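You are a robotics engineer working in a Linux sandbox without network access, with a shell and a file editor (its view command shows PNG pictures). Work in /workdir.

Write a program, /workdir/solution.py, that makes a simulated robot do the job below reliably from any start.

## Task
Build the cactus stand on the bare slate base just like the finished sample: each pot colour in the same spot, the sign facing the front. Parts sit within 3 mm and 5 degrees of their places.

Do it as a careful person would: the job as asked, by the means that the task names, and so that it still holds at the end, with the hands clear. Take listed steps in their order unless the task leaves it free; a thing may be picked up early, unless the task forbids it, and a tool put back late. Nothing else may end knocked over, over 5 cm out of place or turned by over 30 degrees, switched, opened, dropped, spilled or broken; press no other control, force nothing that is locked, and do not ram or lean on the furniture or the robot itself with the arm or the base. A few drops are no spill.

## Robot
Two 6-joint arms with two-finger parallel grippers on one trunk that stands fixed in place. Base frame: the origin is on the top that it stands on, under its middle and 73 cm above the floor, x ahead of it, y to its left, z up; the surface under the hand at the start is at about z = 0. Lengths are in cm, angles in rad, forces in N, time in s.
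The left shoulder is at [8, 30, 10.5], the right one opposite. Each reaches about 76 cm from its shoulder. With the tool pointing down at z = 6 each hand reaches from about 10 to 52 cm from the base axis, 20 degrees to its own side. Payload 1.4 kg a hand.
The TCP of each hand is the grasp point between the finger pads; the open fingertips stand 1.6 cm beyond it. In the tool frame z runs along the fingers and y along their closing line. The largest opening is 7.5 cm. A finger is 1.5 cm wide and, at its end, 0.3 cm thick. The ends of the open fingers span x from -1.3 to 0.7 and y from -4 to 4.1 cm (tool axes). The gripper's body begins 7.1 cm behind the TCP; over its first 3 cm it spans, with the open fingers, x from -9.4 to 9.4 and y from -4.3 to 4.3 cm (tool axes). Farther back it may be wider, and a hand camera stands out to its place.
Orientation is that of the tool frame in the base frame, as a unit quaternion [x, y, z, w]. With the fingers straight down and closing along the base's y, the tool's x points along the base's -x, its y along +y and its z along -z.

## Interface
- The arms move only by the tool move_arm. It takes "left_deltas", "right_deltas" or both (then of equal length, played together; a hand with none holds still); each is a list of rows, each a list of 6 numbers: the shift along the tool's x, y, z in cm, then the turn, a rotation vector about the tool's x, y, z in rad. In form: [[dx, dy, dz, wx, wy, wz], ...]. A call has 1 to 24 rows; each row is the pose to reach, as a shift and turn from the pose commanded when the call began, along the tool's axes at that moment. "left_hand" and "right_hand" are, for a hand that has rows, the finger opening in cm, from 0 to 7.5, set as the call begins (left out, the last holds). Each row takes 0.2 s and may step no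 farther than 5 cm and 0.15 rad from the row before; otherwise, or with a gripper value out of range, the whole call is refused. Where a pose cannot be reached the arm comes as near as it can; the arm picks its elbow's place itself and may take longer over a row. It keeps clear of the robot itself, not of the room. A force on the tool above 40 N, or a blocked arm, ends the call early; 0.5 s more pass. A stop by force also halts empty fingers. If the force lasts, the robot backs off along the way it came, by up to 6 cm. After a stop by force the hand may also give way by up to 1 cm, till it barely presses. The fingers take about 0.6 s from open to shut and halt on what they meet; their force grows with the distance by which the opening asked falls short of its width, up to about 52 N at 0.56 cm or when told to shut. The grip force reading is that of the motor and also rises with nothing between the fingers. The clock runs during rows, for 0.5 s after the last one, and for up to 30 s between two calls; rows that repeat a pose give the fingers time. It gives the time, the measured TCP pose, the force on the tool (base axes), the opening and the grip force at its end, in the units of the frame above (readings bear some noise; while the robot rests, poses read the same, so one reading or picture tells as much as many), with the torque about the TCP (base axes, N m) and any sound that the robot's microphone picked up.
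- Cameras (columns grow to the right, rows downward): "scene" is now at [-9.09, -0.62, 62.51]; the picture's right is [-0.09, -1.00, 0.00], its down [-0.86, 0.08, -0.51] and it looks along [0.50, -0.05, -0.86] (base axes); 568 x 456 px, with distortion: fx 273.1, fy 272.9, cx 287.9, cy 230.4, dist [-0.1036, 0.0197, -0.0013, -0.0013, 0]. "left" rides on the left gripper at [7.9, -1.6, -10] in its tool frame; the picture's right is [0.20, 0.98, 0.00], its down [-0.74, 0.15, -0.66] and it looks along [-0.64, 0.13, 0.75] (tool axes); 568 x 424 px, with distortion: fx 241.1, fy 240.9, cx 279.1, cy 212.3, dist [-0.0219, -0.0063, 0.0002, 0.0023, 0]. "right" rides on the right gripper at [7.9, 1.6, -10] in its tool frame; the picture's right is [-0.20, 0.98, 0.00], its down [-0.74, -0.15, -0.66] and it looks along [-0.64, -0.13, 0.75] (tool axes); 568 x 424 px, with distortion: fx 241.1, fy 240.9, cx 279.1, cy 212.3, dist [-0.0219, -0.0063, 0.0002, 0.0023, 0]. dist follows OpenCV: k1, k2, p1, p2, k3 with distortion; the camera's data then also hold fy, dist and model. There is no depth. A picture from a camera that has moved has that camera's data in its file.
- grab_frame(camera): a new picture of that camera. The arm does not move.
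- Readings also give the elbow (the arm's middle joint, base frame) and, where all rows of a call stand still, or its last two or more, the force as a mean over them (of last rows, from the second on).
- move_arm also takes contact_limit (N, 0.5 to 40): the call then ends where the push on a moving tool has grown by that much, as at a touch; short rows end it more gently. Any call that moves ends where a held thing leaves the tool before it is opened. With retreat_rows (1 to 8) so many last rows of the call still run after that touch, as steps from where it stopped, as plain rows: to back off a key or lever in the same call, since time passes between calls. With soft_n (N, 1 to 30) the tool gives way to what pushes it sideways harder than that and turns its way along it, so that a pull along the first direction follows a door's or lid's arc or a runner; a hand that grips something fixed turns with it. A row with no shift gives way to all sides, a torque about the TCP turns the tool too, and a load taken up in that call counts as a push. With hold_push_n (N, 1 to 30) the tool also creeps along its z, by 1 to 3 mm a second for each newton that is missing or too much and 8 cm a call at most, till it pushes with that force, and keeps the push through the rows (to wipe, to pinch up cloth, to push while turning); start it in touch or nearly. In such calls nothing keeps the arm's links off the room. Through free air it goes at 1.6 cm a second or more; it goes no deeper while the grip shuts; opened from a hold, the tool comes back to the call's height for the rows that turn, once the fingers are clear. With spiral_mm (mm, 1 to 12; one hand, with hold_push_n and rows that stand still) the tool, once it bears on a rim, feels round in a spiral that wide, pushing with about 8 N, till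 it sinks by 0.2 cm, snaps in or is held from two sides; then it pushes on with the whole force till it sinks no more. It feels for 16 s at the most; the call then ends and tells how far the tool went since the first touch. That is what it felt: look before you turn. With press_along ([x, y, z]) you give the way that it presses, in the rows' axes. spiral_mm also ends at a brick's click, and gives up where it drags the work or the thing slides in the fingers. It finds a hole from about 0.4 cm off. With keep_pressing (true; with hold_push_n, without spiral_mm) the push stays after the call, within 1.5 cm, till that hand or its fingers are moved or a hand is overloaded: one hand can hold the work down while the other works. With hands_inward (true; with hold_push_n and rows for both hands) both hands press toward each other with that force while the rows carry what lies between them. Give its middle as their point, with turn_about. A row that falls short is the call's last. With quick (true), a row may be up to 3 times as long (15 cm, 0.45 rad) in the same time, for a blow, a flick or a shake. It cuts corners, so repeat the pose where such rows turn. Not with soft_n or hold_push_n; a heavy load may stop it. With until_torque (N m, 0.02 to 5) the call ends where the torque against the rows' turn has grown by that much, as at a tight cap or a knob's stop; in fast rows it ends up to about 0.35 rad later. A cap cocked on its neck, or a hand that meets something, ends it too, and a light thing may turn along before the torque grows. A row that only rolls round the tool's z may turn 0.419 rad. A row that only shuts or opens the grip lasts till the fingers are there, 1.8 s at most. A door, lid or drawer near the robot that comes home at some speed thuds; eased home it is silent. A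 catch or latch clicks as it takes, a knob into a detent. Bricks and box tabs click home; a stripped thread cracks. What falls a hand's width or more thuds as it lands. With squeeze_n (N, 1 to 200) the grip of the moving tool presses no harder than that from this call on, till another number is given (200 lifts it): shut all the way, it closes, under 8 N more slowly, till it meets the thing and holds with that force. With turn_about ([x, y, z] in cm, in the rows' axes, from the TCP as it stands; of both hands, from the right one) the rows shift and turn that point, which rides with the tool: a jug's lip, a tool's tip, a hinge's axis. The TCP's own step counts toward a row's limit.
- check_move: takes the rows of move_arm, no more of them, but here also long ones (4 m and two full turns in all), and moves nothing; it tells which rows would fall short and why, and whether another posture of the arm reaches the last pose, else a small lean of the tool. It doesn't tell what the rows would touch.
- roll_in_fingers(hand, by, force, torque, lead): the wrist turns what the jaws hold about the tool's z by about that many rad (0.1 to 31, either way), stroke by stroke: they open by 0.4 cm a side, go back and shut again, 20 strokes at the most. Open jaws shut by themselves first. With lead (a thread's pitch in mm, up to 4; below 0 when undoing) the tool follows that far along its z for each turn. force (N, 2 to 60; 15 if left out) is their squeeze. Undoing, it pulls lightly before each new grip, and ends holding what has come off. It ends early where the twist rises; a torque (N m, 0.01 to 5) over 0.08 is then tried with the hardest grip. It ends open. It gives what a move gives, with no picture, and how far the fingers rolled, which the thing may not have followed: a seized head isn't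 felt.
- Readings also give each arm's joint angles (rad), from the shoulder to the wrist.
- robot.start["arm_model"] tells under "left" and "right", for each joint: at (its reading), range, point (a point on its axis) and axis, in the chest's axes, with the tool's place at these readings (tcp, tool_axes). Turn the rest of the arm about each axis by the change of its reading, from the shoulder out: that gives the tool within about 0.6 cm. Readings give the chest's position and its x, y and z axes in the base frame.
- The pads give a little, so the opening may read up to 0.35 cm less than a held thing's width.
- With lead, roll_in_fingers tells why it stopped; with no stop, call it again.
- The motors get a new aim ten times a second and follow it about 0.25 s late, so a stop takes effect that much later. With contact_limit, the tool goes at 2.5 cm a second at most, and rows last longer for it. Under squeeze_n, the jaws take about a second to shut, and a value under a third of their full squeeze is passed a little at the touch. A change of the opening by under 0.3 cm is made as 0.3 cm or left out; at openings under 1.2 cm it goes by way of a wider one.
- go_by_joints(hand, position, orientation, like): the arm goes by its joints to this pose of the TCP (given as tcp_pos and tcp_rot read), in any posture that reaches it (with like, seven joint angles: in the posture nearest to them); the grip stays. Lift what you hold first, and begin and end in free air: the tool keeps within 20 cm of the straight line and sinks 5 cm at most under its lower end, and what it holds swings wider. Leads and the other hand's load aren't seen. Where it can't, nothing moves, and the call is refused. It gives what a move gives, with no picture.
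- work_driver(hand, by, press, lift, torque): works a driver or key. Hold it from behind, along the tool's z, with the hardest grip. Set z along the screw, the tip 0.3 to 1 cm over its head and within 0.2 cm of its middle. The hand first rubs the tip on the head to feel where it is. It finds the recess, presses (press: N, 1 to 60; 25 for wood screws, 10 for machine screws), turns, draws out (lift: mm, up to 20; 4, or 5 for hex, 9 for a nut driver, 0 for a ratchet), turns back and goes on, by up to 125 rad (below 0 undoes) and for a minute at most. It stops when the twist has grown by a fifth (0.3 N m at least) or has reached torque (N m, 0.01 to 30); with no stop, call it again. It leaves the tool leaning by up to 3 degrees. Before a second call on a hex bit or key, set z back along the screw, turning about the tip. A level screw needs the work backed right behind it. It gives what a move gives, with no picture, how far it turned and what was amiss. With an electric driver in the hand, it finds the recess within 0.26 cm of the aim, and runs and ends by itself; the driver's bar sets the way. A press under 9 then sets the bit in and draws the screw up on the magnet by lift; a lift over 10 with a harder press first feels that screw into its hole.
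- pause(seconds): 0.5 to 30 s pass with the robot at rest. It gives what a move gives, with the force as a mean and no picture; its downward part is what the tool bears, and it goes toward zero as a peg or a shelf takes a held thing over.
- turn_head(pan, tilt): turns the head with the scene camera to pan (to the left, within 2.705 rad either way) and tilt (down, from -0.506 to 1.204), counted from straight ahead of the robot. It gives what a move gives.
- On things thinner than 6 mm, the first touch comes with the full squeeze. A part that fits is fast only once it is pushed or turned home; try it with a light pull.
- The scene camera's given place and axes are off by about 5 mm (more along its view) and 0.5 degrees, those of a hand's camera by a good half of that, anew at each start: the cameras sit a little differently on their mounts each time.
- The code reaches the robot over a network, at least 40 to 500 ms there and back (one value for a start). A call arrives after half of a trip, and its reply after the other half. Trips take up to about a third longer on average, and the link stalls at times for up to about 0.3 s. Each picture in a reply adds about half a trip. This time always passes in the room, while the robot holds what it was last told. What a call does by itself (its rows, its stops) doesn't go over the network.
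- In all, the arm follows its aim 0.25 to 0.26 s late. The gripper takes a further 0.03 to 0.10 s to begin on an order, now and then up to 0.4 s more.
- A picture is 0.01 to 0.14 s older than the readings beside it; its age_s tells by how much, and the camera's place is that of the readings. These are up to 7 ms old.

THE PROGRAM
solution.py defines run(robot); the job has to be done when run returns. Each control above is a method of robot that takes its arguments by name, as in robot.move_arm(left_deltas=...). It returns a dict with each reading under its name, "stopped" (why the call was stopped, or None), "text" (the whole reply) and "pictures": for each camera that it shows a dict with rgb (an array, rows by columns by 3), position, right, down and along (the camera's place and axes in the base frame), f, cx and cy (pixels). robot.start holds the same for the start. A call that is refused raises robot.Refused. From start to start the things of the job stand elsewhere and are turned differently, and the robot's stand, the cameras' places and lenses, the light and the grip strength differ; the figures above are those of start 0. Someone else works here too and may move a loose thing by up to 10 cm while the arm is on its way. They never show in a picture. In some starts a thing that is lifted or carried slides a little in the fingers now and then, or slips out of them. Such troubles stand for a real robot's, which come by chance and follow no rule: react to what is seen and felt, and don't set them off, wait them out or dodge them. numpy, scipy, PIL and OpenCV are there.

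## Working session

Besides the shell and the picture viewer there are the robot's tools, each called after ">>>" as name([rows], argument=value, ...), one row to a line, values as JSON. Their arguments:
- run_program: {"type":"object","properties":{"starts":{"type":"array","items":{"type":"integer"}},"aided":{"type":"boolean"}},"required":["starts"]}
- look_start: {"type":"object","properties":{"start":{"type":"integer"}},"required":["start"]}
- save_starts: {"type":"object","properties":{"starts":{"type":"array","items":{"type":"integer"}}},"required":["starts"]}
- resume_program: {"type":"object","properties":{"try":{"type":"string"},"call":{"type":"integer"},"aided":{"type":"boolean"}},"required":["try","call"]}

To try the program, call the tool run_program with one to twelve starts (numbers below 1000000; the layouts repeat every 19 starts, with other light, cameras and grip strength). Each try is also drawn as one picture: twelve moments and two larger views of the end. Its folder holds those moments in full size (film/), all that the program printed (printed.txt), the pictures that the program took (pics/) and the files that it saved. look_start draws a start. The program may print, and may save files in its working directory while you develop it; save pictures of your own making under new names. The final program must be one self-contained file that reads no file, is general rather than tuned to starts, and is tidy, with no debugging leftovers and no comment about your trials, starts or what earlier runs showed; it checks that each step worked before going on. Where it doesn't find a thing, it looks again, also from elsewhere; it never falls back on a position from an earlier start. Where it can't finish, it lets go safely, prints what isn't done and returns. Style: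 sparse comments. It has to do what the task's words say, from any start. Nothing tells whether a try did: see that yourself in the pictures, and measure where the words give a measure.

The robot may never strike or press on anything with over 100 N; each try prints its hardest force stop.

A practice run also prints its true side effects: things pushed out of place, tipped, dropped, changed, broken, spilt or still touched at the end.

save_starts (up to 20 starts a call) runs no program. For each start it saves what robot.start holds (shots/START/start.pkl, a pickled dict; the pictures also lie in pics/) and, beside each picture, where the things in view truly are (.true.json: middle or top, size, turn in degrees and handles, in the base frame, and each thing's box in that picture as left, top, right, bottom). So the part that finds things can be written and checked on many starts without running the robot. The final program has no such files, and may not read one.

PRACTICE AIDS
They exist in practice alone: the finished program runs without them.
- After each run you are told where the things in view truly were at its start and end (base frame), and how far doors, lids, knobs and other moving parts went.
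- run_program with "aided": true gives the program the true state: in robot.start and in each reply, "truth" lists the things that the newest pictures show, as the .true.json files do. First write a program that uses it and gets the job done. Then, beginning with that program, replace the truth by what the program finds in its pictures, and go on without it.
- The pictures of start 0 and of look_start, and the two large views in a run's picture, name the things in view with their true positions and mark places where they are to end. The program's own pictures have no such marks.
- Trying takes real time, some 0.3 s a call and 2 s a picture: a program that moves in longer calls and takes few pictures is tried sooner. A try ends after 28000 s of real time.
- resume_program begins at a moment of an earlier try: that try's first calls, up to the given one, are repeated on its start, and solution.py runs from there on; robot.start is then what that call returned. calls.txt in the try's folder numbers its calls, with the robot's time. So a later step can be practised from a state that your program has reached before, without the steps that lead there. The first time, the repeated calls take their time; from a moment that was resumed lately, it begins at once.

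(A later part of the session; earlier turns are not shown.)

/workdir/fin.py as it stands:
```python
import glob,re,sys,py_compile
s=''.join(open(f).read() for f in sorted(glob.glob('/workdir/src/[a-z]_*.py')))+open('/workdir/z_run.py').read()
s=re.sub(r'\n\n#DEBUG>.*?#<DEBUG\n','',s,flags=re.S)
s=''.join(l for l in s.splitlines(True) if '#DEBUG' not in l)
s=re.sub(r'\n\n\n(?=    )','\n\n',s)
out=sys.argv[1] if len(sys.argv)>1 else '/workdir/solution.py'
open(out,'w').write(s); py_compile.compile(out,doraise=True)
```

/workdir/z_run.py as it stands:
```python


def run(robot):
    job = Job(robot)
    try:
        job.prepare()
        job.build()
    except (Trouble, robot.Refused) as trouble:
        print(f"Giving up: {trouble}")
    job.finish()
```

```bash
cd /workdir && python fin.py tmp/final.py && python lint.py; wc tmp/final.py; sed -n 1,520p tmp/final.py
```

```text
attrs never read []
unused local points {'eye'}
2114 lines
  2113  13041 101170 tmp/final.py
import collections
import contextlib
import copy
import functools
import itertools

import cv2
import numpy as np
from scipy import ndimage
from scipy.optimize import linear_sum_assignment
from scipy.spatial import ConvexHull, Delaunay
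from scipy.spatial.distance import cdist, pdist
from scipy.spatial.transform import Rotation

EX, EY, EZ = np.eye(3)
DEG = np.pi / 180


# ---------------------------------------------------------------- geometry

def unit(v):
    v = np.asarray(v, float)
    return v / (np.linalg.norm(v, axis=-1, keepdims=True) + 1e-12)


def rot(w):
    return cv2.Rodrigues(np.array(w, float))[0]


def rotvec(R):
    v = np.array([R[2, 1] - R[1, 2], R[0, 2] - R[2, 0], R[1, 0] - R[0, 1]]) / 2
    sin, cos = np.sqrt(v @ v), (np.trace(R) - 1) / 2
    if cos < -0.9:
        return Rotation.from_matrix(R).as_rotvec()
    return v * np.arctan2(sin, cos) / max(sin, 1e-12)


def frame(x, y, z):
    return Rotation.from_matrix(np.array([x, y, z], float).T).as_matrix()


def pose(p=(0, 0, 0), R=None):
    T = np.eye(4)
    T[:3, 3] = p
    if R is not None:
        T[:3, :3] = R
    return T


def flat_pose(x, y, yaw, z=0.0):
    return pose((x, y, z), rot(EZ * yaw))


def inv(T):
    return pose(-T[:3, :3].T @ T[:3, 3], T[:3, :3].T)


def apply(T, P):
    return np.asarray(P, float) @ T[:3, :3].T + T[:3, 3]


def nudge(T, d):
    """T shifted and turned along its own axes."""
    return T @ pose(d[:3], rot(d[3:]))


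def gap(A, B):
    """The nudge that takes A to B."""
    D = inv(A) @ B
    return np.r_[D[:3, 3], rotvec(D[:3, :3])]


def shifted(T, d):
    return pose(T[:3, 3] + d, T[:3, :3])


def yaw_of(T):
    return np.arctan2(T[1, 0], T[0, 0])


def wrap(a):
    return (a + np.pi) % (2 * np.pi) - np.pi


def tool_axes(yaw, lean=0.0):
    """Fingers down, heading along yaw, their tips swung ahead by lean."""
    return rot(EZ * yaw) @ rot(-EY * lean) @ np.diag([-1.0, 1.0, -1.0])


def spread(shift, turn):
    """Information matrix of a pose that is known to so many cm and degrees."""
    s = np.r_[np.ones(3) * shift, np.ones(3) * turn * DEG]
    return np.diag(1 / s ** 2)


# ---------------------------------------------------------------- the kit and the gripper

SOLID, CREASE, DARK, WARM, PLAIN, RIM, LIMB, FAINT = range(8)


class Shape:
    """Edges to look for, and convex solids that hide what lies behind them."""

    def __init__(self, colour, step=0.2, halo=0.0):
        self.colour, self.step, self.halo = np.array(colour, float), step, halo
        self.lines, self.solids = [], []

    def line(self, a, b, n1, n2, kind=SOLID, trim=0.08):
        self.lines.append((np.array(a, float), np.array(b, float), unit(n1), unit(n2), kind, trim))

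    def box(self, x, y, z):
        self.solids.append(np.array(list(itertools.product(x, y, z)), float))

    def loop(self, corners, normal, kind, inward=False, trim=0.08):
        """The border of a face whose corners run anticlockwise about its normal."""
        for a, b in zip(corners, np.roll(corners, -1, 0)):
            self.line(a, b, normal, np.cross(b - a, normal) * (-1 if inward else 1), kind, trim)

    def prism(self, corners, depth):
        """The edges of a face swept along depth; its corners run anticlockwise about depth."""
        corners, depth = np.array(corners, float), np.array(depth, float)
        self.loop(corners + depth, unit(depth), SOLID)
        self.loop(corners[::-1], -unit(depth), SOLID)
        for a, b, c in zip(np.roll(corners, 1, 0), corners, np.roll(corners, -1, 0)):
            if np.cross(b - a, c - b) @ depth > 0:
                self.line(b, b + depth, np.cross(b - a, depth), np.cross(c - b, depth))

    def finish(self):
        rows = []
        for a, b, n1, n2, kind, trim in self.lines:
            length = np.linalg.norm(b - a)
            count = max(1, int(round((length - 2 * trim) / self.step)))
            for t in (trim + (np.arange(count) + 0.5) / count * (length - 2 * trim)) / length:
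                rows.append(np.r_[a + t * (b - a), (b - a) / length, n1, n2, kind])
        self.rows = np.array(rows).reshape(-1, 13)
        faces = [np.unique(ConvexHull(s).equations.round(5), axis=0) for s in self.solids]
        most = max([len(f) for f in faces], default=0)
        self.planes = np.array([np.vstack([f] + [f[:1]] * (most - len(f))) for f in faces])
        self.corners = np.vstack(self.solids) if self.solids else np.zeros((1, 3))
        self.centre = (self.corners.min(0) + self.corners.max(0)) / 2
        self.radius = np.linalg.norm(self.corners - self.centre, axis=1).max()
        self.blocks = np.array([np.r_[s.min(0), s.max(0), 0] for s in self.solids])
        return self

    def skin(self, step):
        """Points along the edges of its solids."""
        out = []
        for s in self.solids:
            for face in ConvexHull(s).simplices:
                for a, b in itertools.combinations(s[face], 2):
                    out.append(np.linspace(a, b, 2 + int(np.linalg.norm(b - a) / step)))
        out = np.vstack(out)
        return out[np.unique(np.round(out / step * 1.5), axis=0, return_index=True)[1]]

    def points(self, eye):
        r = self.rows
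        return r[:, :3], r[:, 3:6], r[:, 6:9], r[:, 9:12], r[:, 12].astype(int)


def rectangle(x, y, z):
    return np.array([(x[0], y[0], z), (x[1], y[0], z), (x[1], y[1], z), (x[0], y[1], z)], float)


def circle(x, y, z, r, n=20):
    a = np.arange(n) * 2 * np.pi / n
    return np.c_[x + r * np.cos(a), y + r * np.sin(a), np.full(n, z)]


@functools.lru_cache(64)
def gripper_shape(side, opening):
    """The fingers at this opening and the body behind them, in the tool's frame."""
    S = Shape((1, 1, 1), halo=0.06)
    for s in (1, -1):
        def at(x, y, z):
            return np.array([x, s * (opening / 2 + y), z])

        def pad(x, z):
            return at(x, 0.047 * (1.6 - z) - 0.02, z)

        near = [pad(0.55, 1.6), pad(0.52, -5)]
        far = [pad(-0.54, 1.6), pad(-2.2, 0), pad(-4.74, -3)]
        back = [at(0.55, 0.27, 1.6), at(0.55, 0.75, -1.08), at(0.52, 2.41, -5)]
        face = (0, -s, -0.047)
        S.line(*near, face, EX, LIMB, 0.15)
        S.line(near[0], far[0], face, EZ, LIMB, 0.15)
        S.line(near[0], back[0], EX, EZ, LIMB, 0.05)
        for a, b in zip(far, far[1:]):
            S.line(a, b, face, np.cross(b - a, EY) * np.sign(np.cross(b - a, EY)[2]), LIMB, 0.15)
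        for a, b in zip(back, back[1:]):
            S.line(a, b, EX, np.cross(b - a, EX) * np.sign(s * np.cross(b - a, EX)[1]), LIMB, 0.15)
        waist = [pad(0.55, -1.08), pad(-3.15, -1.08), back[1], at(-3.15, 0.75, -1.08)]
        S.solids.append(np.array([near[0], far[0], far[1], back[0], at(-0.54, 0.27, 1.6)] + waist))
        S.solids.append(np.array(waist + [far[2], back[2], at(-6.5, 2.41, -5), pad(-6.5, -5), pad(0.55, -6.3),
                                          at(0.55, 2.5, -6.3), pad(-8, -6.8), at(-8, 2.5, -6.8)]))
    S.box((-9, 1.2), (-4.6, 4.6), (-12, -7.25))
    S.box((-9, 1.1), sorted(side * (np.array([3.6, -2.5]) - opening / 2)), (-7.6, -6.45))
    S.box((-9, -0.8), sorted(side * (np.array([0.0, 2.6]) + opening / 2)), (-7.8, -6.0))
    return S.finish()


def block_shape(x, y, z):
    S = Shape((1, 1, 1))
    S.box(x, y, z)
    return S.finish()


# A stand's frame: x to its back, y to its left, z up from the table.
WOOD, SLATE, GREEN = (178, 152, 104), (135, 142, 152), (92, 150, 122)
BASE_TOP, SLOT_X, SLOT_Y, TONGUE = 1.6, 0.6, 5.8, 0.82
STEP_X, STEP_Z, TAB = (-3.93, -0.73, 2.47), (2.0, 4.4, 6.8), 0.85
POST_X, POST_Z, FORK, NOTCH = 4.8, 12.68, 1.15, 1.0
BOARD_TOP, POCKET_Y, POCKET = 0.8, 2.4, 0.5
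POT_TOP, POT_BAND, PLANT_TOP = 1.98, 1.33, 4.6
RACK_TOP, RACK_Y, HOLDER_FLOOR = 1.35, 2.5, 0.3


def base_shape():
    S = Shape(SLATE, 0.25)
    S.prism(rectangle((-6.3, 6.3), (-7.5, 7.5), 0), BASE_TOP * EZ)
    S.lines = [line for line in S.lines if max(line[0][2], line[1][2]) > 1]
    S.box((-6.3, 6.3), (-7.5, 7.5), (0, BASE_TOP))
    for y in (SLOT_Y, -SLOT_Y):
        S.loop(rectangle((SLOT_X - 3.51, SLOT_X + 3.51), (y - 0.21, y + 0.21), BASE_TOP), EZ, DARK, True)
    S.loop(rectangle((-6.07, -5.27), (-3.5, 3.5), BASE_TOP), EZ, WARM, True)
    return S.finish()


def panel_shape():
    S = Shape(WOOD)
    border = []
    for x, z in zip(STEP_X, STEP_Z):
        front, top = round(x - 1.57, 2), z + TAB
        border += [(front, z), (x - 0.6, z), (x - 0.6, top - 0.1), (x - 0.5, top), (x + 0.5, top),
                   (x + 0.6, top - 0.1), (x + 0.6, z), (front + 3.2, z)]
        S.box((front, 5.5), (-0.2, 0.2), (0, z))
        S.box((x - 0.6, x + 0.6), (-0.2, 0.2), (z, top))
    floor = POST_Z - FORK
    border += [(4.1, POST_Z), (POST_X - 0.25, POST_Z), (POST_X - 0.25, floor), (POST_X + 0.25, floor),
               (POST_X + 0.25, POST_Z), (5.5, POST_Z), (5.5, 0), (3.5, 0), (3.5, -TONGUE),
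               (-3.5, -TONGUE), (-3.5, 0), (-5.5, 0)]
    S.box((4.1, 5.5), (-0.2, 0.2), (0, floor))
    S.box((4.1, POST_X - 0.25), (-0.2, 0.2), (floor, POST_Z))
    S.box((POST_X + 0.25, 5.5), (-0.2, 0.2), (floor, POST_Z))
    S.box((-3.5, 3.5), (-0.2, 0.2), (-TONGUE, 0))
    S.prism([(x, -0.2, z) for x, z in border], 0.4 * EY)
    S.lines = [line for line in S.lines if max(line[0][2], line[1][2]) > -0.1]
    return S.finish()


def board_shape():
    S = Shape(GREEN)
    S.prism(rectangle((-1.5, 1.5), (-6.8, 6.8), 0.3), (BOARD_TOP - 0.3) * EZ)
    S.box((-1.5, 1.5), (-6.8, 6.8), (0, BOARD_TOP))
    for s in (1, -1):
        S.loop(rectangle((-0.62, 0.62), (s * SLOT_Y - 0.22, s * SLOT_Y + 0.22), BOARD_TOP), EZ, DARK, True)
        S.loop(circle(0, s * POCKET_Y, BOARD_TOP, 0.82, 24), EZ, RIM, True, 0)
    return S.finish()


def sign_shape():
    S = Shape(WOOD)
    border = [(-6.8, 0)]
    for y in (-SLOT_Y, SLOT_Y):
        border += [(y - 0.22, 0), (y - 0.22, NOTCH), (y + 0.22, NOTCH), (y + 0.22, 0)]
    S.prism([(-0.2, y, z) for y, z in border + [(6.8, 0), (6.8, 2.8), (-6.8, 2.8)]], 0.4 * EX)
    for y in (5, -5):
        S.line((-0.2, y, 0.2), (-0.2, y, 2.6), -EX, y * EY, WARM)
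    S.box((-0.2, 0.2), (-6.8, 6.8), (NOTCH, 2.8))
    S.box((-0.2, 0.2), (-5.58, 5.58), (0, NOTCH))
    S.box((-0.2, 0.2), (6.02, 6.8), (0, NOTCH))
    S.box((-0.2, 0.2), (-6.8, -6.02), (0, NOTCH))
    return S.finish()


class PotShape(Shape):
    """A round pot: its outline depends on where it is seen from."""
    WALLS = ((0, 0.68, POT_BAND, 0.88), (POT_BAND, 1.0, POT_TOP, 1.02))

    def __init__(self):
        super().__init__((1, 1, 1), 0.12)
        self.solids = [np.vstack([circle(0, 0, z0, r0 - 0.02, 12), circle(0, 0, z1, r1 - 0.02, 12)])
                       for z0, r0, z1, r1 in self.WALLS]
        self.solids.append(np.vstack([circle(0, 0, POT_TOP, 0.55, 8), circle(0, 0, PLANT_TOP, 0.55, 8)]))
        self.finish()
        self.blocks = np.array([[0, 0, 0.9, 0, 0, PLANT_TOP - 0.8, 1.0]])

    def points(self, eye):
        facing, rows = np.arctan2(eye[1], eye[0]), []
        for r, z, half, faint in ((0.68, 0, 1.25, 0), (1.0, POT_BAND, 1.4, 1.1), (1.02, POT_TOP, 2.4, 1.5),
                                  (0.885, POT_TOP, 2.1, 3)):
            for a in np.linspace(-half, half, int(2 * half * r / self.step)):
                n = np.array([np.cos(facing + a), np.sin(facing + a), 0])
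                rows.append((r * n + z * EZ, np.cross(EZ, n), n, FAINT if abs(a) < faint else PLAIN))
        for z0, r0, z1, r1 in self.WALLS:
            k = (r1 - r0) / (z1 - z0)
            half = np.arccos(np.clip((r0 + k * (eye[2] - z0)) / np.hypot(*eye[:2]), -1, 1))
            for a, z in itertools.product((facing - half, facing + half), np.arange(z0 + 0.1, z1 - 0.05, self.step)):
                n = np.array([np.cos(a), np.sin(a), 0])
                rows.append(((r0 + k * (z - z0)) * n + z * EZ, unit(k * n + EZ), n, PLAIN))
        P, along, out, kind = map(np.array, zip(*rows))
        return P, along, unit(eye - P), out, kind


def sample_shape():
    S = Shape(GREEN)
    S.box((-6.3, 6.3), (-7.5, 7.5), (0, BASE_TOP))
    for x, z in zip(np.array(STEP_X) + SLOT_X, np.array(STEP_Z) + BASE_TOP):
        S.prism(rectangle((x - 1.5, x + 1.5), (-6.8, 6.8), z + 0.3), (BOARD_TOP - 0.3) * EZ)
        S.box((x - 1.5, 6.1), (-6.8, 6.8), (0, z + BOARD_TOP))
        for y in (POCKET_Y, -POCKET_Y):
            S.box((x - 1, x + 1), (y - 1, y + 1), (z, z + BOARD_TOP - POCKET + PLANT_TOP))
    S.box((4.7, 6.1), (-6.8, 6.8), (0, 15))
    return S.finish()


def neighbours_shape():
    """The other kits, the cards and the window sill that stand round the rack, in its frame."""
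    S = Shape((1, 1, 1))
    for box in (((-8.7, 3.7), (12.3, 24.7), (0, 0.8)), ((-22.5, -12.5), (14, 24), (0, 3)),
                ((-20, -15), (16.5, 21.5), (0, 6.4)), ((-23, 5), (27, 46), (0, 5)), ((-24, 8), (46, 76), (0, 15.5)),
                ((-23.5, -9.5), (-54.5, -45.5), (0, 1.8)), ((4, 25), (-100, -63), (0, 30)),
                ((22, 40), (-70, 70), (0, 30)), ((8.7, 11.7), (-20.5, -9.5), (0, 4.2))):
        S.box(*box)
    return S.finish()


SAMPLE, NEIGHBOURS, POSTER = sample_shape(), neighbours_shape(), block_shape((0, 16), (0, 60), (-2, 31))
RACK, HOLDER = block_shape((-4.6, 4.6), (-4.6, 4.6), (0, RACK_TOP)), block_shape((-1.2, 1.2), (-7.8, 7.8), (0, 0.85))
BASE, PANEL, BOARD, SIGN, POT = base_shape(), panel_shape(), board_shape(), sign_shape(), PotShape()


# ---------------------------------------------------------------- fitting shapes to pictures

LIGHT, WARMTH, GREENNESS, REDNESS = (0.3, 0.4, 0.3), (1, 0, -1), (-0.5, 1, -0.5), (1, -1, 0)


class View:
    def __init__(self, pic):
        self.rgb = np.ascontiguousarray(pic["rgb"][..., :3]).astype(np.float32)
        self.h, self.w = self.rgb.shape[:2]
        self.f = np.array([pic["f"], pic.get("fy", pic["f"])], float)
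        self.c = np.array([pic["cx"], pic["cy"]], float)
        self.dist = np.array(pic.get("dist", np.zeros(5)), float)
        self.told = pose(pic["position"], frame(pic["right"], pic["down"], pic["along"]))
        self.T = self.told.copy()

    def pixels(self, Q):
        """Pixels of points in the camera's frame; far off the picture if they are behind it."""
        z = np.maximum(Q[..., 2], 1e-3)
        x, y = Q[..., 0] / z, Q[..., 1] / z
        k1, k2, p1, p2, k3 = self.dist
        r = np.minimum(x * x + y * y, 3.0)
        g = 1 + r * (k1 + r * (k2 + r * k3))
        u = x * g + 2 * p1 * x * y + p2 * (r + 2 * x * x)
        v = y * g + 2 * p2 * x * y + p1 * (r + 2 * y * y)
        uv = np.stack([u, v], -1) * self.f + self.c
        return np.where((Q[..., 2:] > 0.5) & (r[..., None] < 3.0), uv, -1e4)

    def project(self, P):
        return self.pixels(apply(inv(self.T), P))

    def inside(self, uv, edge=3):
        return (uv[..., 0] > edge) & (uv[..., 0] < self.w - 1 - edge) & \
               (uv[..., 1] > edge) & (uv[..., 1] < self.h - 1 - edge)

    def sample(self, uv, image=None):
        image = self.rgb if image is None else image
        m = np.asarray(uv, np.float32).reshape(-1, 2)
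        n = len(m)
        m = np.pad(m, ((0, -n % 512 or 512), (0, 0))).reshape(-1, 512, 2)
        out = cv2.remap(image, m, None, cv2.INTER_LINEAR, borderMode=cv2.BORDER_REPLICATE)
        return out.reshape((-1,) + image.shape[2:])[:n].reshape(np.shape(uv)[:-1] + image.shape[2:])


class Body:
    """A shape at a pose in the room, or in the camera's frame if it rides with the hand."""

    def __init__(self, shape, T, info=None, rides=False, name=""):
        self.shape, self.T, self.info, self.rides, self.name = shape, T, info, rides, name
        self.seen = self.shown = self.missed = 0
        self.tint, self.studied = None, False

    def in_camera(self, view):
        return self.T if self.rides else inv(view.T) @ self.T

    def in_room(self, view):
        return view.T @ self.T if self.rides else self.T


def hidden(view, Q, bodies, own=None, margin=0.1):
    """Which of the points Q (camera's frame) lie behind one of the bodies."""
    out = np.zeros(len(Q), bool)
    for b in bodies:
        if not len(b.shape.planes) or not len(Q):
            continue
        M = inv(b.in_camera(view))
        grow = -0.02 if b is own else margin + b.shape.halo
        d = apply(M, Q) - M[:3, 3]
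        length = np.linalg.norm(d, axis=1)
        to = b.shape.centre - M[:3, 3]
        near = np.linalg.norm(np.cross(d, to), axis=1) < (b.shape.radius + 2 * abs(grow)) * length
        idx = np.flatnonzero(near & ~out)
        if not len(idx):
            continue
        N, off = b.shape.planes[..., :3], b.shape.planes[..., 3]
        start = N @ M[:3, 3] + off - grow
        slope = np.einsum("spk,nk->nsp", N, d[idx])
        slope = np.where(np.abs(slope) < 1e-9, 1e-9, slope)
        t = -start / slope
        enter = np.where(slope < 0, t, 0).max(2)
        leave = np.where(slope > 0, t, 9).min(2)
        stop = 1 - (0.03 if b is own else 2.5 * grow) / length[idx]
        out[idx] = ((enter < leave) & (enter < stop[:, None])).any(1)
    return out


def outline(view, body, bodies, margin=0.1):
    """The body's edge points that the view shows: places, tangents, outward ways and kinds."""
    C = body.in_camera(view)
    eye = inv(C)[:3, 3]
    P, D, N1, N2, kind = body.shape.points(eye)
    look = unit(eye - P)
    f1, f2 = (N1 * look).sum(1), (N2 * look).sum(1)
    front, both = np.maximum(f1, f2) > 0.04, np.minimum(f1, f2) > 0.03
    keep = np.select([kind == SOLID, kind == LIMB], [front, front & (np.minimum(f1, f2) < -0.02)], f1 > 0.15)
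    first = ((f1 >= f2) | ((kind != SOLID) & (kind != LIMB)))[:, None]
    face, out = np.where(first, N1, N2), np.where(first, N2, N1)
    out = unit(out - (out * face).sum(1)[:, None] * face)
    kind = np.where((kind == SOLID) & both, CREASE, np.where(kind == RIM, SOLID, kind))
    depth = np.linalg.norm(eye - P, axis=1)
    Q = apply(C, P)
    uv = view.pixels(Q)
    along = (view.pixels(Q + 0.01 * D @ C[:3, :3].T) - uv) / 0.01
    keep &= view.inside(uv) & (np.linalg.norm(along, axis=1) > 0.25 * view.f[0] / depth)
    idx = np.flatnonzero(keep)
    idx = idx[~hidden(view, Q[idx], bodies, body, margin)]
    P, Q, uv, along = P[idx], Q[idx], uv[idx], along[idx]
    size = np.linalg.norm(along, axis=1) * body.shape.step
    t = unit(along)
    n = np.c_[t[:, 1], -t[:, 0]]
    away = view.pixels(Q + 0.01 * out[idx] @ C[:3, :3].T) - uv
    n *= np.where((away * n).sum(1) < 0, -1, 1)[:, None]
    return dict(P=P, uv=uv, t=t, n=n, kind=kind[idx], size=size)


def own_colour(view, body, e):
    """The body's colour as this camera shows it, as a unit vector."""
    m = unit(body.shape.colour)
    k = e["kind"] <= DARK
    c = view.sample(e["uv"][k] - 2.5 * e["n"][k])
    c = unit(c[c.sum(1) > 90])
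    for width in (0.13, 0.08, 0.06):
        near = c[np.linalg.norm(c - m, axis=1) < width]
        if len(near) >= 8:
            m = unit(np.median(near, 0))
    return m


def edge_strength(view, body, e, reach):
    """How much each place across each edge point looks like that edge."""
    s = np.arange(-reach - 3, reach + 3.01, 0.5)
    uv = e["uv"][:, None] + s[None, :, None] * e["n"][:, None]
    side = e["t"][:, None] * np.clip(e["size"] / 3, 0.5, 1.5)[:, None, None]
    I = (view.sample(uv) + view.sample(uv + side) + view.sample(uv - side)) / 3
    G = ndimage.gaussian_filter1d(I, 1.6, axis=1, order=1) * 2
    I = ndimage.gaussian_filter1d(I, 1.6, axis=1)
    m = own_colour(view, body, e)
    off = I - (I @ m)[..., None] * m
    angle = np.linalg.norm(off, axis=2) / (np.linalg.norm(I, axis=2) + 15)
    inner, outer = np.roll(angle, 4, 1), np.roll(angle, -4, 1)
    mine = 1 / (1 + (inner / 0.09) ** 4)
    rise = (G * unit(np.roll(off, -5, 1) - np.roll(off, 5, 1))).sum(2)
    bright = G @ m
    shade = 0.5 * np.abs(bright) * mine / (1 + (outer / 0.12) ** 4)
    kind, middle = e["kind"][:, None], len(s) // 2
    e["blank"] = (e["kind"] <= CREASE) & (np.maximum(inner, outer)[:, middle] < 0.08) | (e["kind"] == FAINT)
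    S = np.select(
        [kind == SOLID, kind == CREASE, kind == DARK, kind == WARM],
        [np.maximum(2.5 * rise * mine * np.clip((outer - inner) / 0.04, 0, 1), 0.6 * shade),
         shade,
         -bright * mine,
         1.5 * (G @ np.array([0.7, 0.0, -0.7]))],
        np.linalg.norm(G, axis=2))
    S = np.where(view.inside(uv, 1), np.maximum(S, 0), 0)
    return s[6:-6], S[:, 6:-6]


def edge_offsets(s, S, width):
    peak = (S[:, 1:-1] >= S[:, :-2]) & (S[:, 1:-1] > S[:, 2:])
    score = np.where(peak, np.minimum(S[:, 1:-1], 25 + 0.2 * S[:, 1:-1]), 0) * np.exp(-0.5 * (s[1:-1] / width) ** 2)
    k = score.argmax(1) + 1
    i = np.arange(len(S))
    a, b, c = S[i, k - 1], S[i, k], S[i, k + 1]
    frac = 0.5 * (a - c) / np.minimum(a - 2 * b + c, -1e-6)
    return s[k] + 0.5 * np.clip(frac, -0.5, 0.5), np.where(score.max(1) > 0, b, 0)


def edge_slopes(view, body, e):
    """Pixels that each edge point moves outward per nudge of the body and of the camera."""
    C = body.in_camera(view)
    Q = apply(C, e["P"])
    g = np.stack([((view.pixels(Q + 0.001 * a) - e["uv"]) * e["n"]).sum(1) for a in np.eye(3)], 1) / 0.001
    gb = g @ C[:3, :3]
    return np.c_[gb, np.cross(e["P"], gb)], -np.c_[g, np.cross(Q, g)]


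def fit(view, bodies, others=(), cam_info=None, reaches=(8, 5, 3, 2, 2), origin=None):
    """Moves the camera (if cam_info is given) and the bodies that have an info onto the picture's edges."""
    everything = list(bodies) + list(others)
    free = [b for b in bodies if b.info is not None]
    n = 6 * len(free) + 6
    means = [view.T.copy()] + [b.T.copy() for b in free]
    if origin is not None:
        means[int(cam_info is None)] = origin
    prior = np.zeros((n, n))
    for k, info in enumerate([np.eye(6) * 1e12 if cam_info is None else cam_info] + [b.info for b in free]):
        prior[6 * k:6 * k + 6, 6 * k:6 * k + 6] = info
    H = prior
    for reach in reaches:
        rows, offs, weights, owners = [], [], [], []
```

```bash
cd /workdir && sed -n 520,1060p tmp/final.py
```

```text
        rows, offs, weights, owners = [], [], [], []
        for b in bodies:
            e = outline(view, b, everything, 0.06 + 0.02 * reach)
            b.shown, b.seen, b.edges = len(e["P"]), 0, e
            if not b.shown:
                continue
            d, strength = edge_offsets(*edge_strength(view, b, e, reach), 0.6 * reach + 0.3)
            Jb, Jc = edge_slopes(view, b, e)
            J = np.zeros((len(d), n))
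            if not b.rides:
                J[:, :6] = Jc
            if b in free:
                k = 6 + 6 * free.index(b)
                J[:, k:k + 6] = Jb
            w = np.where(strength > 2.5, strength ** 2 / (strength ** 2 + 64), 0) * np.minimum(e["size"] / 3, 1.5)
            e["d"], e["w"] = d, w * np.where(np.isin(e["kind"], (CREASE, FAINT)), 0.5, 1)
            rows.append(J), offs.append(d), weights.append(e["w"]), owners.append(b)
        if not rows:
            break
        J, d, w = np.vstack(rows), np.concatenate(offs), np.concatenate(weights)
        back = np.concatenate([gap(T, M) for T, M in zip([view.T] + [b.T for b in free], means)])
        x = np.zeros(n)
        for scale in np.array([1, 0.7, 0.5, 0.35, 0.3, 0.25, 0.25]) * reach:
            W = w / (1 + ((d - J @ x) / scale) ** 2) ** 2 / (0.3 * reach) ** 2
            H = prior + J.T @ (J * W[:, None])
            x = np.linalg.solve(H, J.T @ (W * d) + prior @ back)
        view.T = nudge(view.T, x[:6])
        for k, b in enumerate(free):
            b.T = nudge(b.T, x[6 * k + 6:6 * k + 12])
        for b, Jb in zip(owners, rows):
            e = b.edges
            e["d"] = e["d"] - Jb @ x
            e["good"] = (np.abs(e["d"]) < 0.9) & (e["w"] > 0)
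            b.seen = int(e["good"].sum())
            b.shown = len(Jb) - int(0.6 * (e["blank"] & ~e["good"]).sum())
    cov = np.linalg.inv(H)
    view.cov = cov[:6, :6]
    for k, b in enumerate(free):
        b.cov = cov[6 * k + 6:6 * k + 12, 6 * k + 6:6 * k + 12]


def seek(view, bodies, others, info, move_camera, reach=24, rounds=2):
    """Coarse search for the camera's pose, or the first body's, within what info allows."""
    rng = np.random.default_rng(0)
    everything = list(bodies) + list(others)
    start = (view.T if move_camera else bodies[0].T).copy()
    for _ in range(rounds):
        Js, Ss = [], []
        for b in bodies:
            e = outline(view, b, everything, 0.25)
            if len(e["P"]):
                S = edge_strength(view, b, e, reach)[1]
                Js.append(edge_slopes(view, b, e)[1 if move_camera else 0])
                Ss.append(S / (S + 10) * np.minimum(e["size"] / 3, 1.5)[:, None])
        if not Js:
            return
        J, S = np.vstack(Js), np.vstack(Ss)
        pick = rng.permutation(len(J))[:300]
        J, S = J[pick], S[pick]
        back = gap(view.T if move_camera else bodies[0].T, start)
        mean, cov = np.zeros(6), np.linalg.inv(info)
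        for blur in np.geomspace(reach / 5, 0.8, 7):
            B = np.pad(ndimage.gaussian_filter1d(S, 2 * blur, axis=1) * (1 + blur / 1.5), ((0, 0), (1, 1)))
            X = rng.multivariate_normal(mean, cov, 1200, method="cholesky")
            k = np.clip(np.round((X @ J.T + reach) * 2).astype(int) + 1, 0, B.shape[1] - 1)
            score = B[np.arange(len(J)), k].sum(1) - 0.5 * np.einsum("ni,ij,nj->n", X - back, info, X - back)
            best = X[np.argsort(-score)[:30]]
            mean = best[:10].mean(0)
            cov = 1.5 * np.cov(best.T) + 0.05 * cov
        if move_camera:
            view.T = nudge(view.T, mean)
        else:
            bodies[0].T = nudge(bodies[0].T, mean)
        reach = max(8, reach // 2)


def planted(view, pot):
    """How much greener a pot's middle is than its soil."""
    def redness(P):
        return np.median(np.log(view.sample(view.project(apply(pot.in_room(view), P))) + 12) @ REDNESS)

    eye = inv(pot.in_camera(view))[:3, 3]
    near = np.arctan2(eye[1], eye[0]) + np.linspace(-1.2, 1.2, 7)
    soil = np.c_[0.72 * np.cos(near), 0.72 * np.sin(near), np.full(7, POT_TOP - 0.1)]
    return redness(soil) - redness(circle(0, 0, 2.3, 0.15, 6))


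def match(view, bodies, others):
    """The share of the fitted bodies' edges that the picture shows; less for a pot with no plant in it."""
    first = bodies[0]
    score = sum(b.seen for b in bodies) / max(sum(b.shown for b in bodies), 30)
    if first.shape is POT and not hidden(view, apply(first.in_camera(view), [2.3 * EZ]), others)[0]:
        score -= 0.3 - np.clip(planted(view, first), 0, 0.3)
    return score


def search(view, bodies, others, info, move_camera, enough=0.8, tries=6, reach=24):
    """Fits the camera or the first body, from more and more starting points; gives the best match."""
    rng = np.random.default_rng(1)
    holder = view if move_camera else bodies[0]
    start, found = holder.T.copy(), []
    if not move_camera:
        holder.info = info
    for k in range(tries + 1):
        holder.T = nudge(start, rng.multivariate_normal(np.zeros(6), np.linalg.inv(info)) * (k > 1))
        if k:
            seek(view, bodies, others, info, move_camera, reach, 2 + (reach > 30))
        fit(view, bodies, others, info if move_camera else None, origin=start)
        score, moved = match(view, bodies, others), gap(start, holder.T)
        found.append((score - 0.005 * moved @ info @ moved, score, holder.T))
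        if found[-1][0] >= enough:
            break
    _, score, holder.T = max(found, key=lambda f: f[0])
    if holder.T is not found[-1][2]:
        fit(view, bodies, others, info if move_camera else None, (2, 2), start)
    if not move_camera:
        holder.info = None
    return score


# ---------------------------------------------------------------- finding things on the table

def probes(hue, contrast, points, *ways, signed=True):
    """Pairs of places, the first of which has that much more of a hue than the second."""
    return [(hue, contrast, signed, np.array(p, float), np.add(p, way)) for p in points for way in ways]


def border(hue, contrast, x, y, z, width, signed=True):
    out = []
    for s in (1, -1):
        across, along = np.linspace(0.7 - y, y - 0.7, int(y / 1.2) + 1), np.linspace(0.7 - x, x - 0.7, int(x / 1.5) + 2)
        out += probes(hue, contrast, [(s * (x - width), v, z) for v in across], (2 * s * width, 0, 0), signed=signed)
        out += probes(hue, contrast, [(u, s * (y - width), z) for u in along], (0, 2 * s * width, 0), signed=signed)
    return out


def stand_pattern(panels=(), levels=()):
    """A base with panels on these sides and boards on these levels."""
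    out = 2 * probes(WARMTH, 0.25, [(-5.67, y, BASE_TOP) for y in (-3, -1.5, 0, 1.5, 3)], 1.1 * EX)
    slots = [(x, s * SLOT_Y, BASE_TOP) for x in (-2.3, -0.4, 1.6, 3.5) for s in (1, -1) if s not in panels]
    out += probes(LIGHT, -0.3, slots, 0.9 * EY, -0.9 * EY)
    out += [p for p in border(WARMTH, 0.25, 6.3, 7.5, BASE_TOP, 0.9, False) if not levels or p[3][0] < -3]
    for k, s in itertools.product(levels, (1, -1)):
        x, z = STEP_X[k] + SLOT_X, STEP_Z[k] + BASE_TOP + BOARD_TOP
        out += probes(GREENNESS, 0.15, [(x + u, s * 6.4, z) for u in (-1, 1)], s * EY)
        out += probes(GREENNESS, 0.15, [(x - 1, s * y, z) for y in (0.5, 4.4)], -2.2 * EX)
        out += probes(GREENNESS, 0.1, [(x + 1, s * 4.4, z)], EX)
    return out


def board_pattern():
    pockets = probes(GREENNESS, -0.12, [(0, y, BOARD_TOP) for y in (POCKET_Y, -POCKET_Y)], 1.6 * EY, -1.6 * EY)
    return pockets + border(GREENNESS, 0.15, 1.5, 6.8, BOARD_TOP, 0.45)


def rack_pattern():
    out = border(REDNESS, 0.2, 4.6, 4.6, RACK_TOP, 0.6)
    for (x, z), s in itertools.product(zip(STEP_X[:2], STEP_Z), (1, -1)):
        out += 2 * probes(LIGHT, 0.2, [(x, s * RACK_Y, RACK_TOP + z + 0.4)], -2 * s * EY)
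    return out


def holder_pattern():
    out = probes(REDNESS, 0.25, [(-0.9, y, 0.85) for y in np.linspace(-7, 7, 8)], -1.4 * EX)
    out += probes(REDNESS, 0.1, [(-0.9, y, 0.85) for y in np.linspace(-4, 4, 6)], (0.7, 0, 1.1))
    for s in (1, -1):
        out += probes(REDNESS, 0.25, [(x, s * 7.3, 0.85) for x in (-0.6, 0, 0.6)], s * EY)
        out += probes(REDNESS, 0.25, [(0, s * y, 3.0) for y in (3, 6)], 1.2 * EX)
    return out + probes(LIGHT, -0.2, [(-0.2, 0, 1.7)], 3.7 * EY, -3.7 * EY)


class Chart:
    """A picture laid flat on level planes, so that a pattern can be tried at every place at once."""
    CELL, EDGE = 0.25, 44

    def __init__(self, view, x=(3, 66), y=(-50, 40)):
        self.view, self.log = view, np.log(cv2.GaussianBlur(view.rgb, (0, 0), 0.5) + 12)
        axes = [np.arange(a / self.CELL - self.EDGE, b / self.CELL + self.EDGE) * self.CELL for a, b in (x, y)]
        self.grid, self.levels = np.stack(np.meshgrid(*axes, [0.0], indexing="ij"), -1)[:, :, 0], {}

    def level(self, z, hue=None):
        if (z, hue) not in self.levels:
            if hue is None:
                uv = self.view.project(self.grid + z * EZ)
                self.levels[z, hue] = self.view.sample(uv, self.log) * self.view.inside(uv, 0)[..., None]
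            else:
                self.levels[z, hue] = self.level(z) @ np.float32(hue)
        return self.levels[z, hue]

    def at(self, p, hue=None):
        i, j = np.round(p[:2] / self.CELL).astype(int) + self.EDGE
        level = self.level(round(p[2], 1), hue)
        return level[i:i + len(level) - 2 * self.EDGE, j:j + level.shape[1] - 2 * self.EDGE]

    def peaks(self, score, yaw, apart, least):
        score = cv2.GaussianBlur(score, (0, 0), 0.7)
        top = np.argwhere((score == ndimage.maximum_filter(score, int(2 * apart / self.CELL))) & (score > least))
        found = [(score[i, j], flat_pose(*self.grid[i + self.EDGE, j + self.EDGE, :2], yaw[i, j])) for i, j in top]
        return sorted(found, key=lambda f: -f[0])

    def find(self, pattern, span, least):
        """Likely poses of a pattern that is turned by up to span degrees, with their scores, the best first."""
        yaws, scores = np.arange(-span, span + 1, 3) * DEG, []
        for yaw in yaws:
            R, score = rot(EZ * yaw), 0
            for hue, contrast, signed, p, q in pattern:
                d = (self.at(R @ p, hue) - self.at(R @ q, hue)) * np.float32(1 / contrast)
                score = score + np.tanh(d if signed else np.abs(d))
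            scores.append(score / len(pattern))
        return self.peaks(np.max(scores, 0), yaws[np.argmax(scores, 0)], 1.5, least)

    def find_pots(self, least):
        """Discs with a green middle that stand out from the bare table or mat all round."""
        def differ(a, b):
            hues = np.float32([LIGHT, WARMTH, GREENNESS]).T * np.float32([0.6, 0.7, 2])
            return np.sort(np.linalg.norm((a - b) @ hues, axis=-1), 0)

        rim, near, far = (np.array([self.at(p) for p in circle(0, 0, z, r, 12)])
                          for z, r in ((1.8, 0.75), (1.5, 1.8), (1.5, 2.8)))
        plant = (self.at(2.2 * EZ) + self.at(2.6 * EZ)) / 2
        green = np.tanh(np.sort((plant - rim) @ np.float32(GREENNESS), 0)[3] / 0.1)
        edged = np.tanh(differ(rim, near)[2] / 0.25)
        tinted = np.tanh(np.abs(near @ np.float32(WARMTH)).mean(0) / 0.3)
        busy = np.tanh(differ(near, far)[:8].mean(0) / 0.1)
        score = (green + edged + 1.2 * tinted - 0.8 * busy) / 3
        return self.peaks(score, np.zeros_like(score), 1.6, least)


def pot_tint(view, pot):
    """The colour of a pot's near wall, as numbers that lie close together for pots of one colour."""
    eye = inv(pot.in_camera(view))[:3, 3]
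    P = [(r * np.cos(a), r * np.sin(a), z) for a in np.arctan2(eye[1], eye[0]) + np.linspace(-0.7, 0.7, 7)
         for r, z in ((0.8, 0.8), (0.83, 1.0), (1.0, 1.5), (1.0, 1.65))]
    colour = np.log(view.sample(view.project(apply(pot.in_room(view), P))) + 12)
    return np.median(colour @ np.array([LIGHT, WARMTH, REDNESS]).T, 0) * [0.5, 0.7, 1]


# ---------------------------------------------------------------- an arm

JOINTS = [0, 1, 3, 4, 5, 6]
FRICTION = np.array([0.007, 0.017, 0.015, 0.011, 0.012, 0.011])
SCATTER = np.array([0.0025, 0.003, 0.004, 0.003, 0.0025, 0.0025])
STIFFNESS = np.array([8000, 8000, 8000, 1000, 1000, 1000])
PLAY = np.array([0.18, 0.05, 0.02, 0.02, 0.1, 0.065]) * DEG
# What the motors don't read: joint offsets, sag under gravity, the tool's seat and the foot's seat.
USUAL = np.r_[np.zeros(6), np.array([0, 0.2, -0.15, 1.6, 2.8, -1]) * DEG, 0.24, 0, -0.1, np.zeros(9)]
UNUSUAL = np.r_[np.array([1, 1, 1, 3, 3, 3, 0.01, 0.5, 0.5, 1.5, 1.5, 1]) * DEG, [0.08] * 3, [0.4 * DEG] * 3,
                0.6, 0.6, 0.08, 0.002, 0.002, 0.015]


class Trouble(Exception):
    pass


class Blocked(Trouble):
    """The hand can't be brought there that way."""


class Arm:
    def __init__(self, robot, name):
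        self.robot, self.name, self.side = robot, name, 1 if name == "right" else -1
        start = robot.start
        model = start["arm_model"][name]
        chest = pose(start["chest position"], frame(*start["chest axes"]))
        self.zero, self.limits = np.array(model["at"])[JOINTS], np.array(model["range"])[JOINTS]
        self.points = apply(chest, np.array(model["point"])[JOINTS])
        self.axes = unit(np.array(model["axis"])[JOINTS]) @ chest[:3, :3].T
        self.home = chest @ pose(model["tcp"], frame(*model["tool_axes"]))
        self.errors, self.friction, self.play = USUAL.copy(), FRICTION.copy(), np.zeros(6)
        self.read(start)
        self.mount = inv(self.told) @ View(start["pictures"][name]).told
        self.aim, self.aim_known = self.motor.copy(), False
        self.lens = View(start["pictures"][name])
        self.lens.rgb = None
        self.load = self.taken = None

    def read(self, reply):
        get = {key[len(self.name) + 1:]: value for key, value in reply.items() if key.startswith(self.name)}
        self.told = pose(get["tcp_pos"], Rotation.from_quat(get["tcp_rot"]).as_matrix())
        self.width = get["gripper_width"]
        q = np.array(get["joint angles"])[JOINTS]
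        T, J = self.jacobian(q)
        w = np.array([0.05, 0.05, 0.05, 1, 1, 1])
        J, e = J * w[:, None], self.miss(T, self.told) * w
        self.motor = q + np.linalg.solve(J.T @ J + np.eye(6), J.T @ e)

    @property
    def q(self):
        """The joints' angles, which trail the motors' by their play."""
        return self.motor - PLAY * self.play

    # kinematics

    def chain(self, q):
        R, p = np.eye(3), np.zeros(3)
        axes, points = np.empty((6, 3)), np.empty((6, 3))
        for i in range(6):
            axes[i], points[i] = R @ self.axes[i], R @ self.points[i] + p
            R = R @ rot(self.axes[i] * (q[i] - self.zero[i]))
            p = points[i] - R @ self.points[i]
        return pose(p, R) @ self.home, axes, points

    def jacobian(self, q):
        T, axes, points = self.chain(q)
        return T, np.vstack([np.cross(axes, T[:3, 3] - points).T, axes.T])

    @staticmethod
    def miss(T, goal):
        return np.r_[goal[:3, 3] - T[:3, 3], rotvec(goal[:3, :3] @ T[:3, :3].T)]

    def tool_at(self, q, errors=None):
        """Where the tool truly is at these joint angles."""
        errors = self.errors if errors is None else errors
        T, axes, points = self.chain(q)
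        lever = np.zeros(6)
        for mass, at, last in ((0.5, points[2], 2), (0.5, points[3], 3), (1.0, T[:3, 3] - 10 * T[:3, 2], 6)):
            d = at - points[:last]
            lever[:last] += mass * (d[:, 0] * axes[:last, 1] - d[:, 1] * axes[:last, 0]) / 30
        T = self.chain(q + errors[:6] + errors[6:12] * lever)[0]
        return pose(errors[18:21], rot(errors[21:])) @ nudge(T, errors[12:18])

    @property
    def tool(self):
        return self.tool_at(self.q)

    def solve(self, goal, q=None, margin=0.035):
        """Joint angles that put the tool at goal, and by how much (cm) they miss it."""
        if q is None:
            away = goal[:3, 3] - 14 * goal[:3, 2] - self.points[0]
            turn = np.arctan2(away[1], away[0])
            roll = wrap(turn - np.arctan2(-goal[0, 1], goal[1, 1]))
            q = np.array([self.side * turn, 0.1, 1.7, 1.1, 1.57, self.side * roll])
        low, high = self.limits[:, 0] + margin, self.limits[:, 1] - margin
        q, w = np.clip(q, low, high), np.array([1, 1, 1, 8, 8, 8])
        for _ in range(25):
            J, e = self.jacobian(q)[1] * w[:, None], self.miss(self.tool_at(q), goal) * w
            step = np.linalg.solve(J.T @ J + 0.2 * np.eye(6), J.T @ e)
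            J = J * ~((q <= low) & (step < 0) | (q >= high) & (step > 0))
            step = np.linalg.solve(J.T @ J + 0.2 * np.eye(6), J.T @ e)
            q = np.clip(q + step * min(1, 0.4 / (np.abs(step).max() + 1e-9)), low, high)
            if np.abs(step).max() < 3e-4:
                break
        return q, np.linalg.norm(e)

    # motion

    def jump(self, q):
        T = self.chain(q)[0]
        self.read(self.robot.go_by_joints(hand=self.name, position=T[:3, 3].tolist(),
                                          orientation=Rotation.from_matrix(T[:3, :3]).as_quat().tolist(),
                                          like=np.insert(q, 2, 0.0).tolist()))
        self.aim, self.aim_known = q.copy(), True

    def send(self, aims, opening=None, check=False, **options):
        """Gives the motors these aims, a row each."""
        if not self.aim_known:
            with contextlib.suppress(self.robot.Refused):
                self.jump(self.motor)
        rows = [self.aim]
        for q in aims:
            step = gap(self.chain(rows[-1])[0], self.chain(q)[0])
            parts = 1 + int(max(np.linalg.norm(step[:3]) / 4.3, np.linalg.norm(step[3:]) / 0.125))
            rows += list(np.linspace(rows[-1], q, parts + 1)[1:])
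        if opening is not None:
            options[self.name + "_hand"] = float(opening)
        for k in range(1, len(rows), 24):
            part, origin, motor = rows[k:k + 24], self.chain(self.aim)[0], self.motor
            deltas = {self.name + "_deltas": [gap(origin, self.chain(q)[0]).tolist() for q in part]}
            if check and "would fall short" in self.robot.check_move(**deltas)["text"]:
                raise Blocked(f"the {self.name} arm would fall short")
            reply = self.robot.move_arm(**deltas, **options)
            self.read(reply)
            for q in part[:-1] + [None]:
                moved = self.motor if q is None else np.clip(motor, q - self.friction, q + self.friction)
                self.play, motor = np.clip(self.play + (moved - motor) / PLAY, -1, 1), moved
            self.aim = part[-1].copy()
            if reply["stopped"] or "out of reach" in reply["text"] or np.abs(self.aim - self.motor).max() > 0.25:
                self.aim, self.aim_known = self.motor.copy(), False
                raise Trouble(f"the {self.name} arm stopped: {reply['stopped'] or 'it fell short'}")

    def follow(self, path, opening=None):
        """Takes the joints along a path, leading each by its play and friction."""
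        at, motor, aims = self.q, self.motor, []
        for q in path:
            way = np.sign(q - at) * (np.abs(q - at) > 0.0015)
            at, motor = np.where(way, q, at), np.where(way, q + way * PLAY, motor)
            aims.append(np.clip(motor + way * self.friction, self.limits[:, 0] + 0.008, self.limits[:, 1] - 0.008))
        self.send(aims, opening, check=True)

    def line(self, goal, start=None, q=None, pace=1.5):
        """Joint path that takes the tool straight to goal and eases in; None if it is out of reach."""
        start, q = self.tool if start is None else start, self.q if q is None else q
        d = gap(start, goal)
        n = 2 + int(max(np.linalg.norm(d[:3]), np.linalg.norm(d[3:]) * 20) / pace)
        path = []
        for s in 1 - (1 - np.arange(1, n + 1) / n) ** 1.5:
            q, off = self.solve(nudge(start, s * d), q)
            if off > 0.25:
                return None
            path.append(q)
        return path

    def glide(self, goal, pace=1.5, opening=None):
        path = self.line(goal, pace=pace)
        if path is None:
            raise Blocked(f"the {self.name} hand can't reach there")
        self.follow(path, opening)

    def error(self, goal, where):
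        """The shift and turn that would bring the tool to goal, at the pose where and along its axes."""
        return gap(where, goal @ inv(self.tool) @ where)

    def correct(self, error, where, tolerance):
        """One small step, by those joints that do more good than their jerks do harm."""
        _, axes, points = self.chain(self.q)
        R = where[:3, :3]
        J = np.hstack([np.cross(axes, where[:3, 3] - points) @ R, axes @ R]).T / tolerance[:, None]
        e, noise = error / tolerance, (J ** 2).sum(0) * SCATTER ** 2
        best = (np.inf, None)
        for used in itertools.product((False, True), repeat=6):
            used, step = np.array(used), np.zeros(6)
            if used.any():
                A = J[:, used]
                step[used] = np.linalg.solve(A.T @ A + 2500 * np.eye(used.sum()), A.T @ e)
                free = np.clip(self.q + step, self.limits[:, 0] + 0.02, self.limits[:, 1] - 0.02) - self.q
                step = np.where(used, free, 0)
                best = min(best, (((e - J @ step) ** 2).sum() + noise[used].sum(), step), key=lambda b: b[0])
        self.step(best[1])

    def step(self, step):
        way, before = np.sign(step), self.motor
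        idle = np.clip(0.6 * (self.aim - self.motor), -self.friction / 2, self.friction / 2)
        step = step + PLAY * (way - self.play) * np.abs(way)
        self.send([before + np.where(way, step + way * self.friction, idle)])
        lag = (self.aim - self.motor) * way
        learn = np.where((self.motor - before) * way > 0.0015, 0.15, 0.5) * np.abs(way)
        self.friction = np.clip(self.friction + learn * (lag - self.friction), 0.6 * FRICTION, 1.6 * FRICTION)

    def settle(self, goal, where, tolerance, steps=8):
        """Brings the tool to goal within tolerance (cm and degrees, at the pose where)."""
        tolerance = np.array(tolerance, float) * [1, 1, 1, DEG, DEG, DEG]
        for k in range(steps + 1):
            error = self.error(goal, where)
            size = np.abs(error / tolerance).max()
            if size < 1 + 0.08 * k or k == steps:
                return size
            self.correct(error, where, tolerance)

    def levers(self, point):
        """How far a point that rides with the tool rises for a radian of each joint."""
        _, axes, points = self.chain(self.q)
        return np.cross(axes, point - points)[:, 2]

    def bearing(self, point, force):
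        """What the motors' aims must add to press that point straight down with a force."""
        levers = self.levers(point)
        return -levers * force / STIFFNESS - np.sign(levers[1]) * self.friction * np.eye(6)[1]

    def grip(self, opening, **options):
        self.send([self.motor] * (3 if opening else 8), opening, **options)

    def picture(self):
        view = View(self.robot.grab_frame(camera=self.name)["pictures"][self.name])
        view.T = self.tool @ self.mount
        return view

    def fingers(self):
        return Body(gripper_shape(self.side, round(self.width, 2)), inv(self.mount), rides=True)

    def as_body(self):
        """The hand and forearm where they are now, as something to keep clear of and to see past."""
        T = self.tool
        S = copy.copy(gripper_shape(self.side, round(self.width, 2)))
        balls = arm_points(self, self.q, self.width, None)
        balls = balls[(balls[:, 3] > 1) | (np.arange(len(balls)) % 7 == 0)]
        P = apply(inv(T), balls[:, :3])
        S.blocks = np.c_[P, P, np.maximum(balls[:, 3], 1.0) + 2.5]
        S.radius = np.linalg.norm(P - S.centre, axis=1).max() + 6.5
        return Body(S, T)


# ---------------------------------------------------------------- keeping clear of things

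OVERHEAD = 7.0
FOOT = ConvexHull(np.vstack([rectangle((-3.6, 3.6), (-10, 10), 0), circle(0, 0, 6.4, 3.6, 8)])).equations


@functools.lru_cache(64)
def hand_points(side, opening):
    """Points that cover the hand, in the tool's frame, each with a radius."""
    fingers, body = Shape((1, 1, 1)), Shape((1, 1, 1))
    fingers.solids = gripper_shape(side, opening).solids[:4]
    body.box((-9.2, 0.7), (-4.2, 4.2), (-8.3, -6.9))
    body.box((-9, -7), (-2.5, 2.5), (-10.4, -8.3))
    wrist = [(-4.4, 0, z, 3.3) for z in (-11, -13.5, -16)]
    camera = [(8.4, 1.8 * side, -11.2, 2.1)] + [(x, 0.2 * side * x, -11.5, 1.8) for x in (0, 2, 4, 6)]
    return np.vstack([np.pad(fingers.skin(0.7), ((0, 0), (0, 1))),
                      np.pad(body.skin(0.9), ((0, 0), (0, 1)), constant_values=0.2), wrist, camera])


@functools.lru_cache(64)
def load_points(shape):
    return shape.skin(0.6)


def post_shape(radius, height):
    S = block_shape((-radius, radius), (-radius, radius), (0, height))
    S.blocks = np.array([[0, 0, 0, 0, 0, max(height - radius, 0), radius]], float)
    return S


def distance(points, bodies):
    """Least distance from balls (x, y, z, radius) to the bodies' blocks."""
    least = 6.0
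    for b in bodies:
        P = (points[:, :3] - b.T[:3, 3]) @ b.T[:3, :3]
        near = np.linalg.norm(P - b.shape.centre, axis=1) - points[:, 3] < b.shape.radius + least
        if near.any():
            B, P = b.shape.blocks, P[near, None]
            out = np.maximum(B[:, :3] - P, P - B[:, 3:6])
            d = np.linalg.norm(np.maximum(out, 0), axis=2) + np.minimum(out.max(2), 0)
            least = min(least, (d - B[:, 6] - points[near, 3:]).min())
    return least


def arm_points(arm, q, opening, load):
    """Balls that cover the hand, the forearm and a load (shape, pose in the tool's frame)."""
    T, joints = arm.tool_at(q), arm.chain(q)[2]
    balls = hand_points(arm.side, round(opening, 1))
    if load is not None:
        balls = np.vstack([balls, np.pad(apply(load[1], load_points(load[0])), ((0, 0), (0, 1)))])
    links = np.vstack([np.linspace(joints[2], joints[3], 8), (joints[3] + joints[4]) / 2, joints[4]])
    return np.vstack([np.c_[apply(T, balls[:, :3]), balls[:, 3]], np.c_[links, np.full(len(links), 4.0)]])


def own_room(arm, q, opening):
    """Room to the zones round its leaning pole, its upper arms and its feet that the robot keeps a hand out of."""
    balls = hand_points(arm.side, round(opening, 1))
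    T, _, joints = arm.chain(q)
    P, upper = apply(T, balls[:, :3]), joints[2] - joints[1]
    along = np.clip((P - joints[1]) @ upper / (upper @ upper), 0, 1)
```

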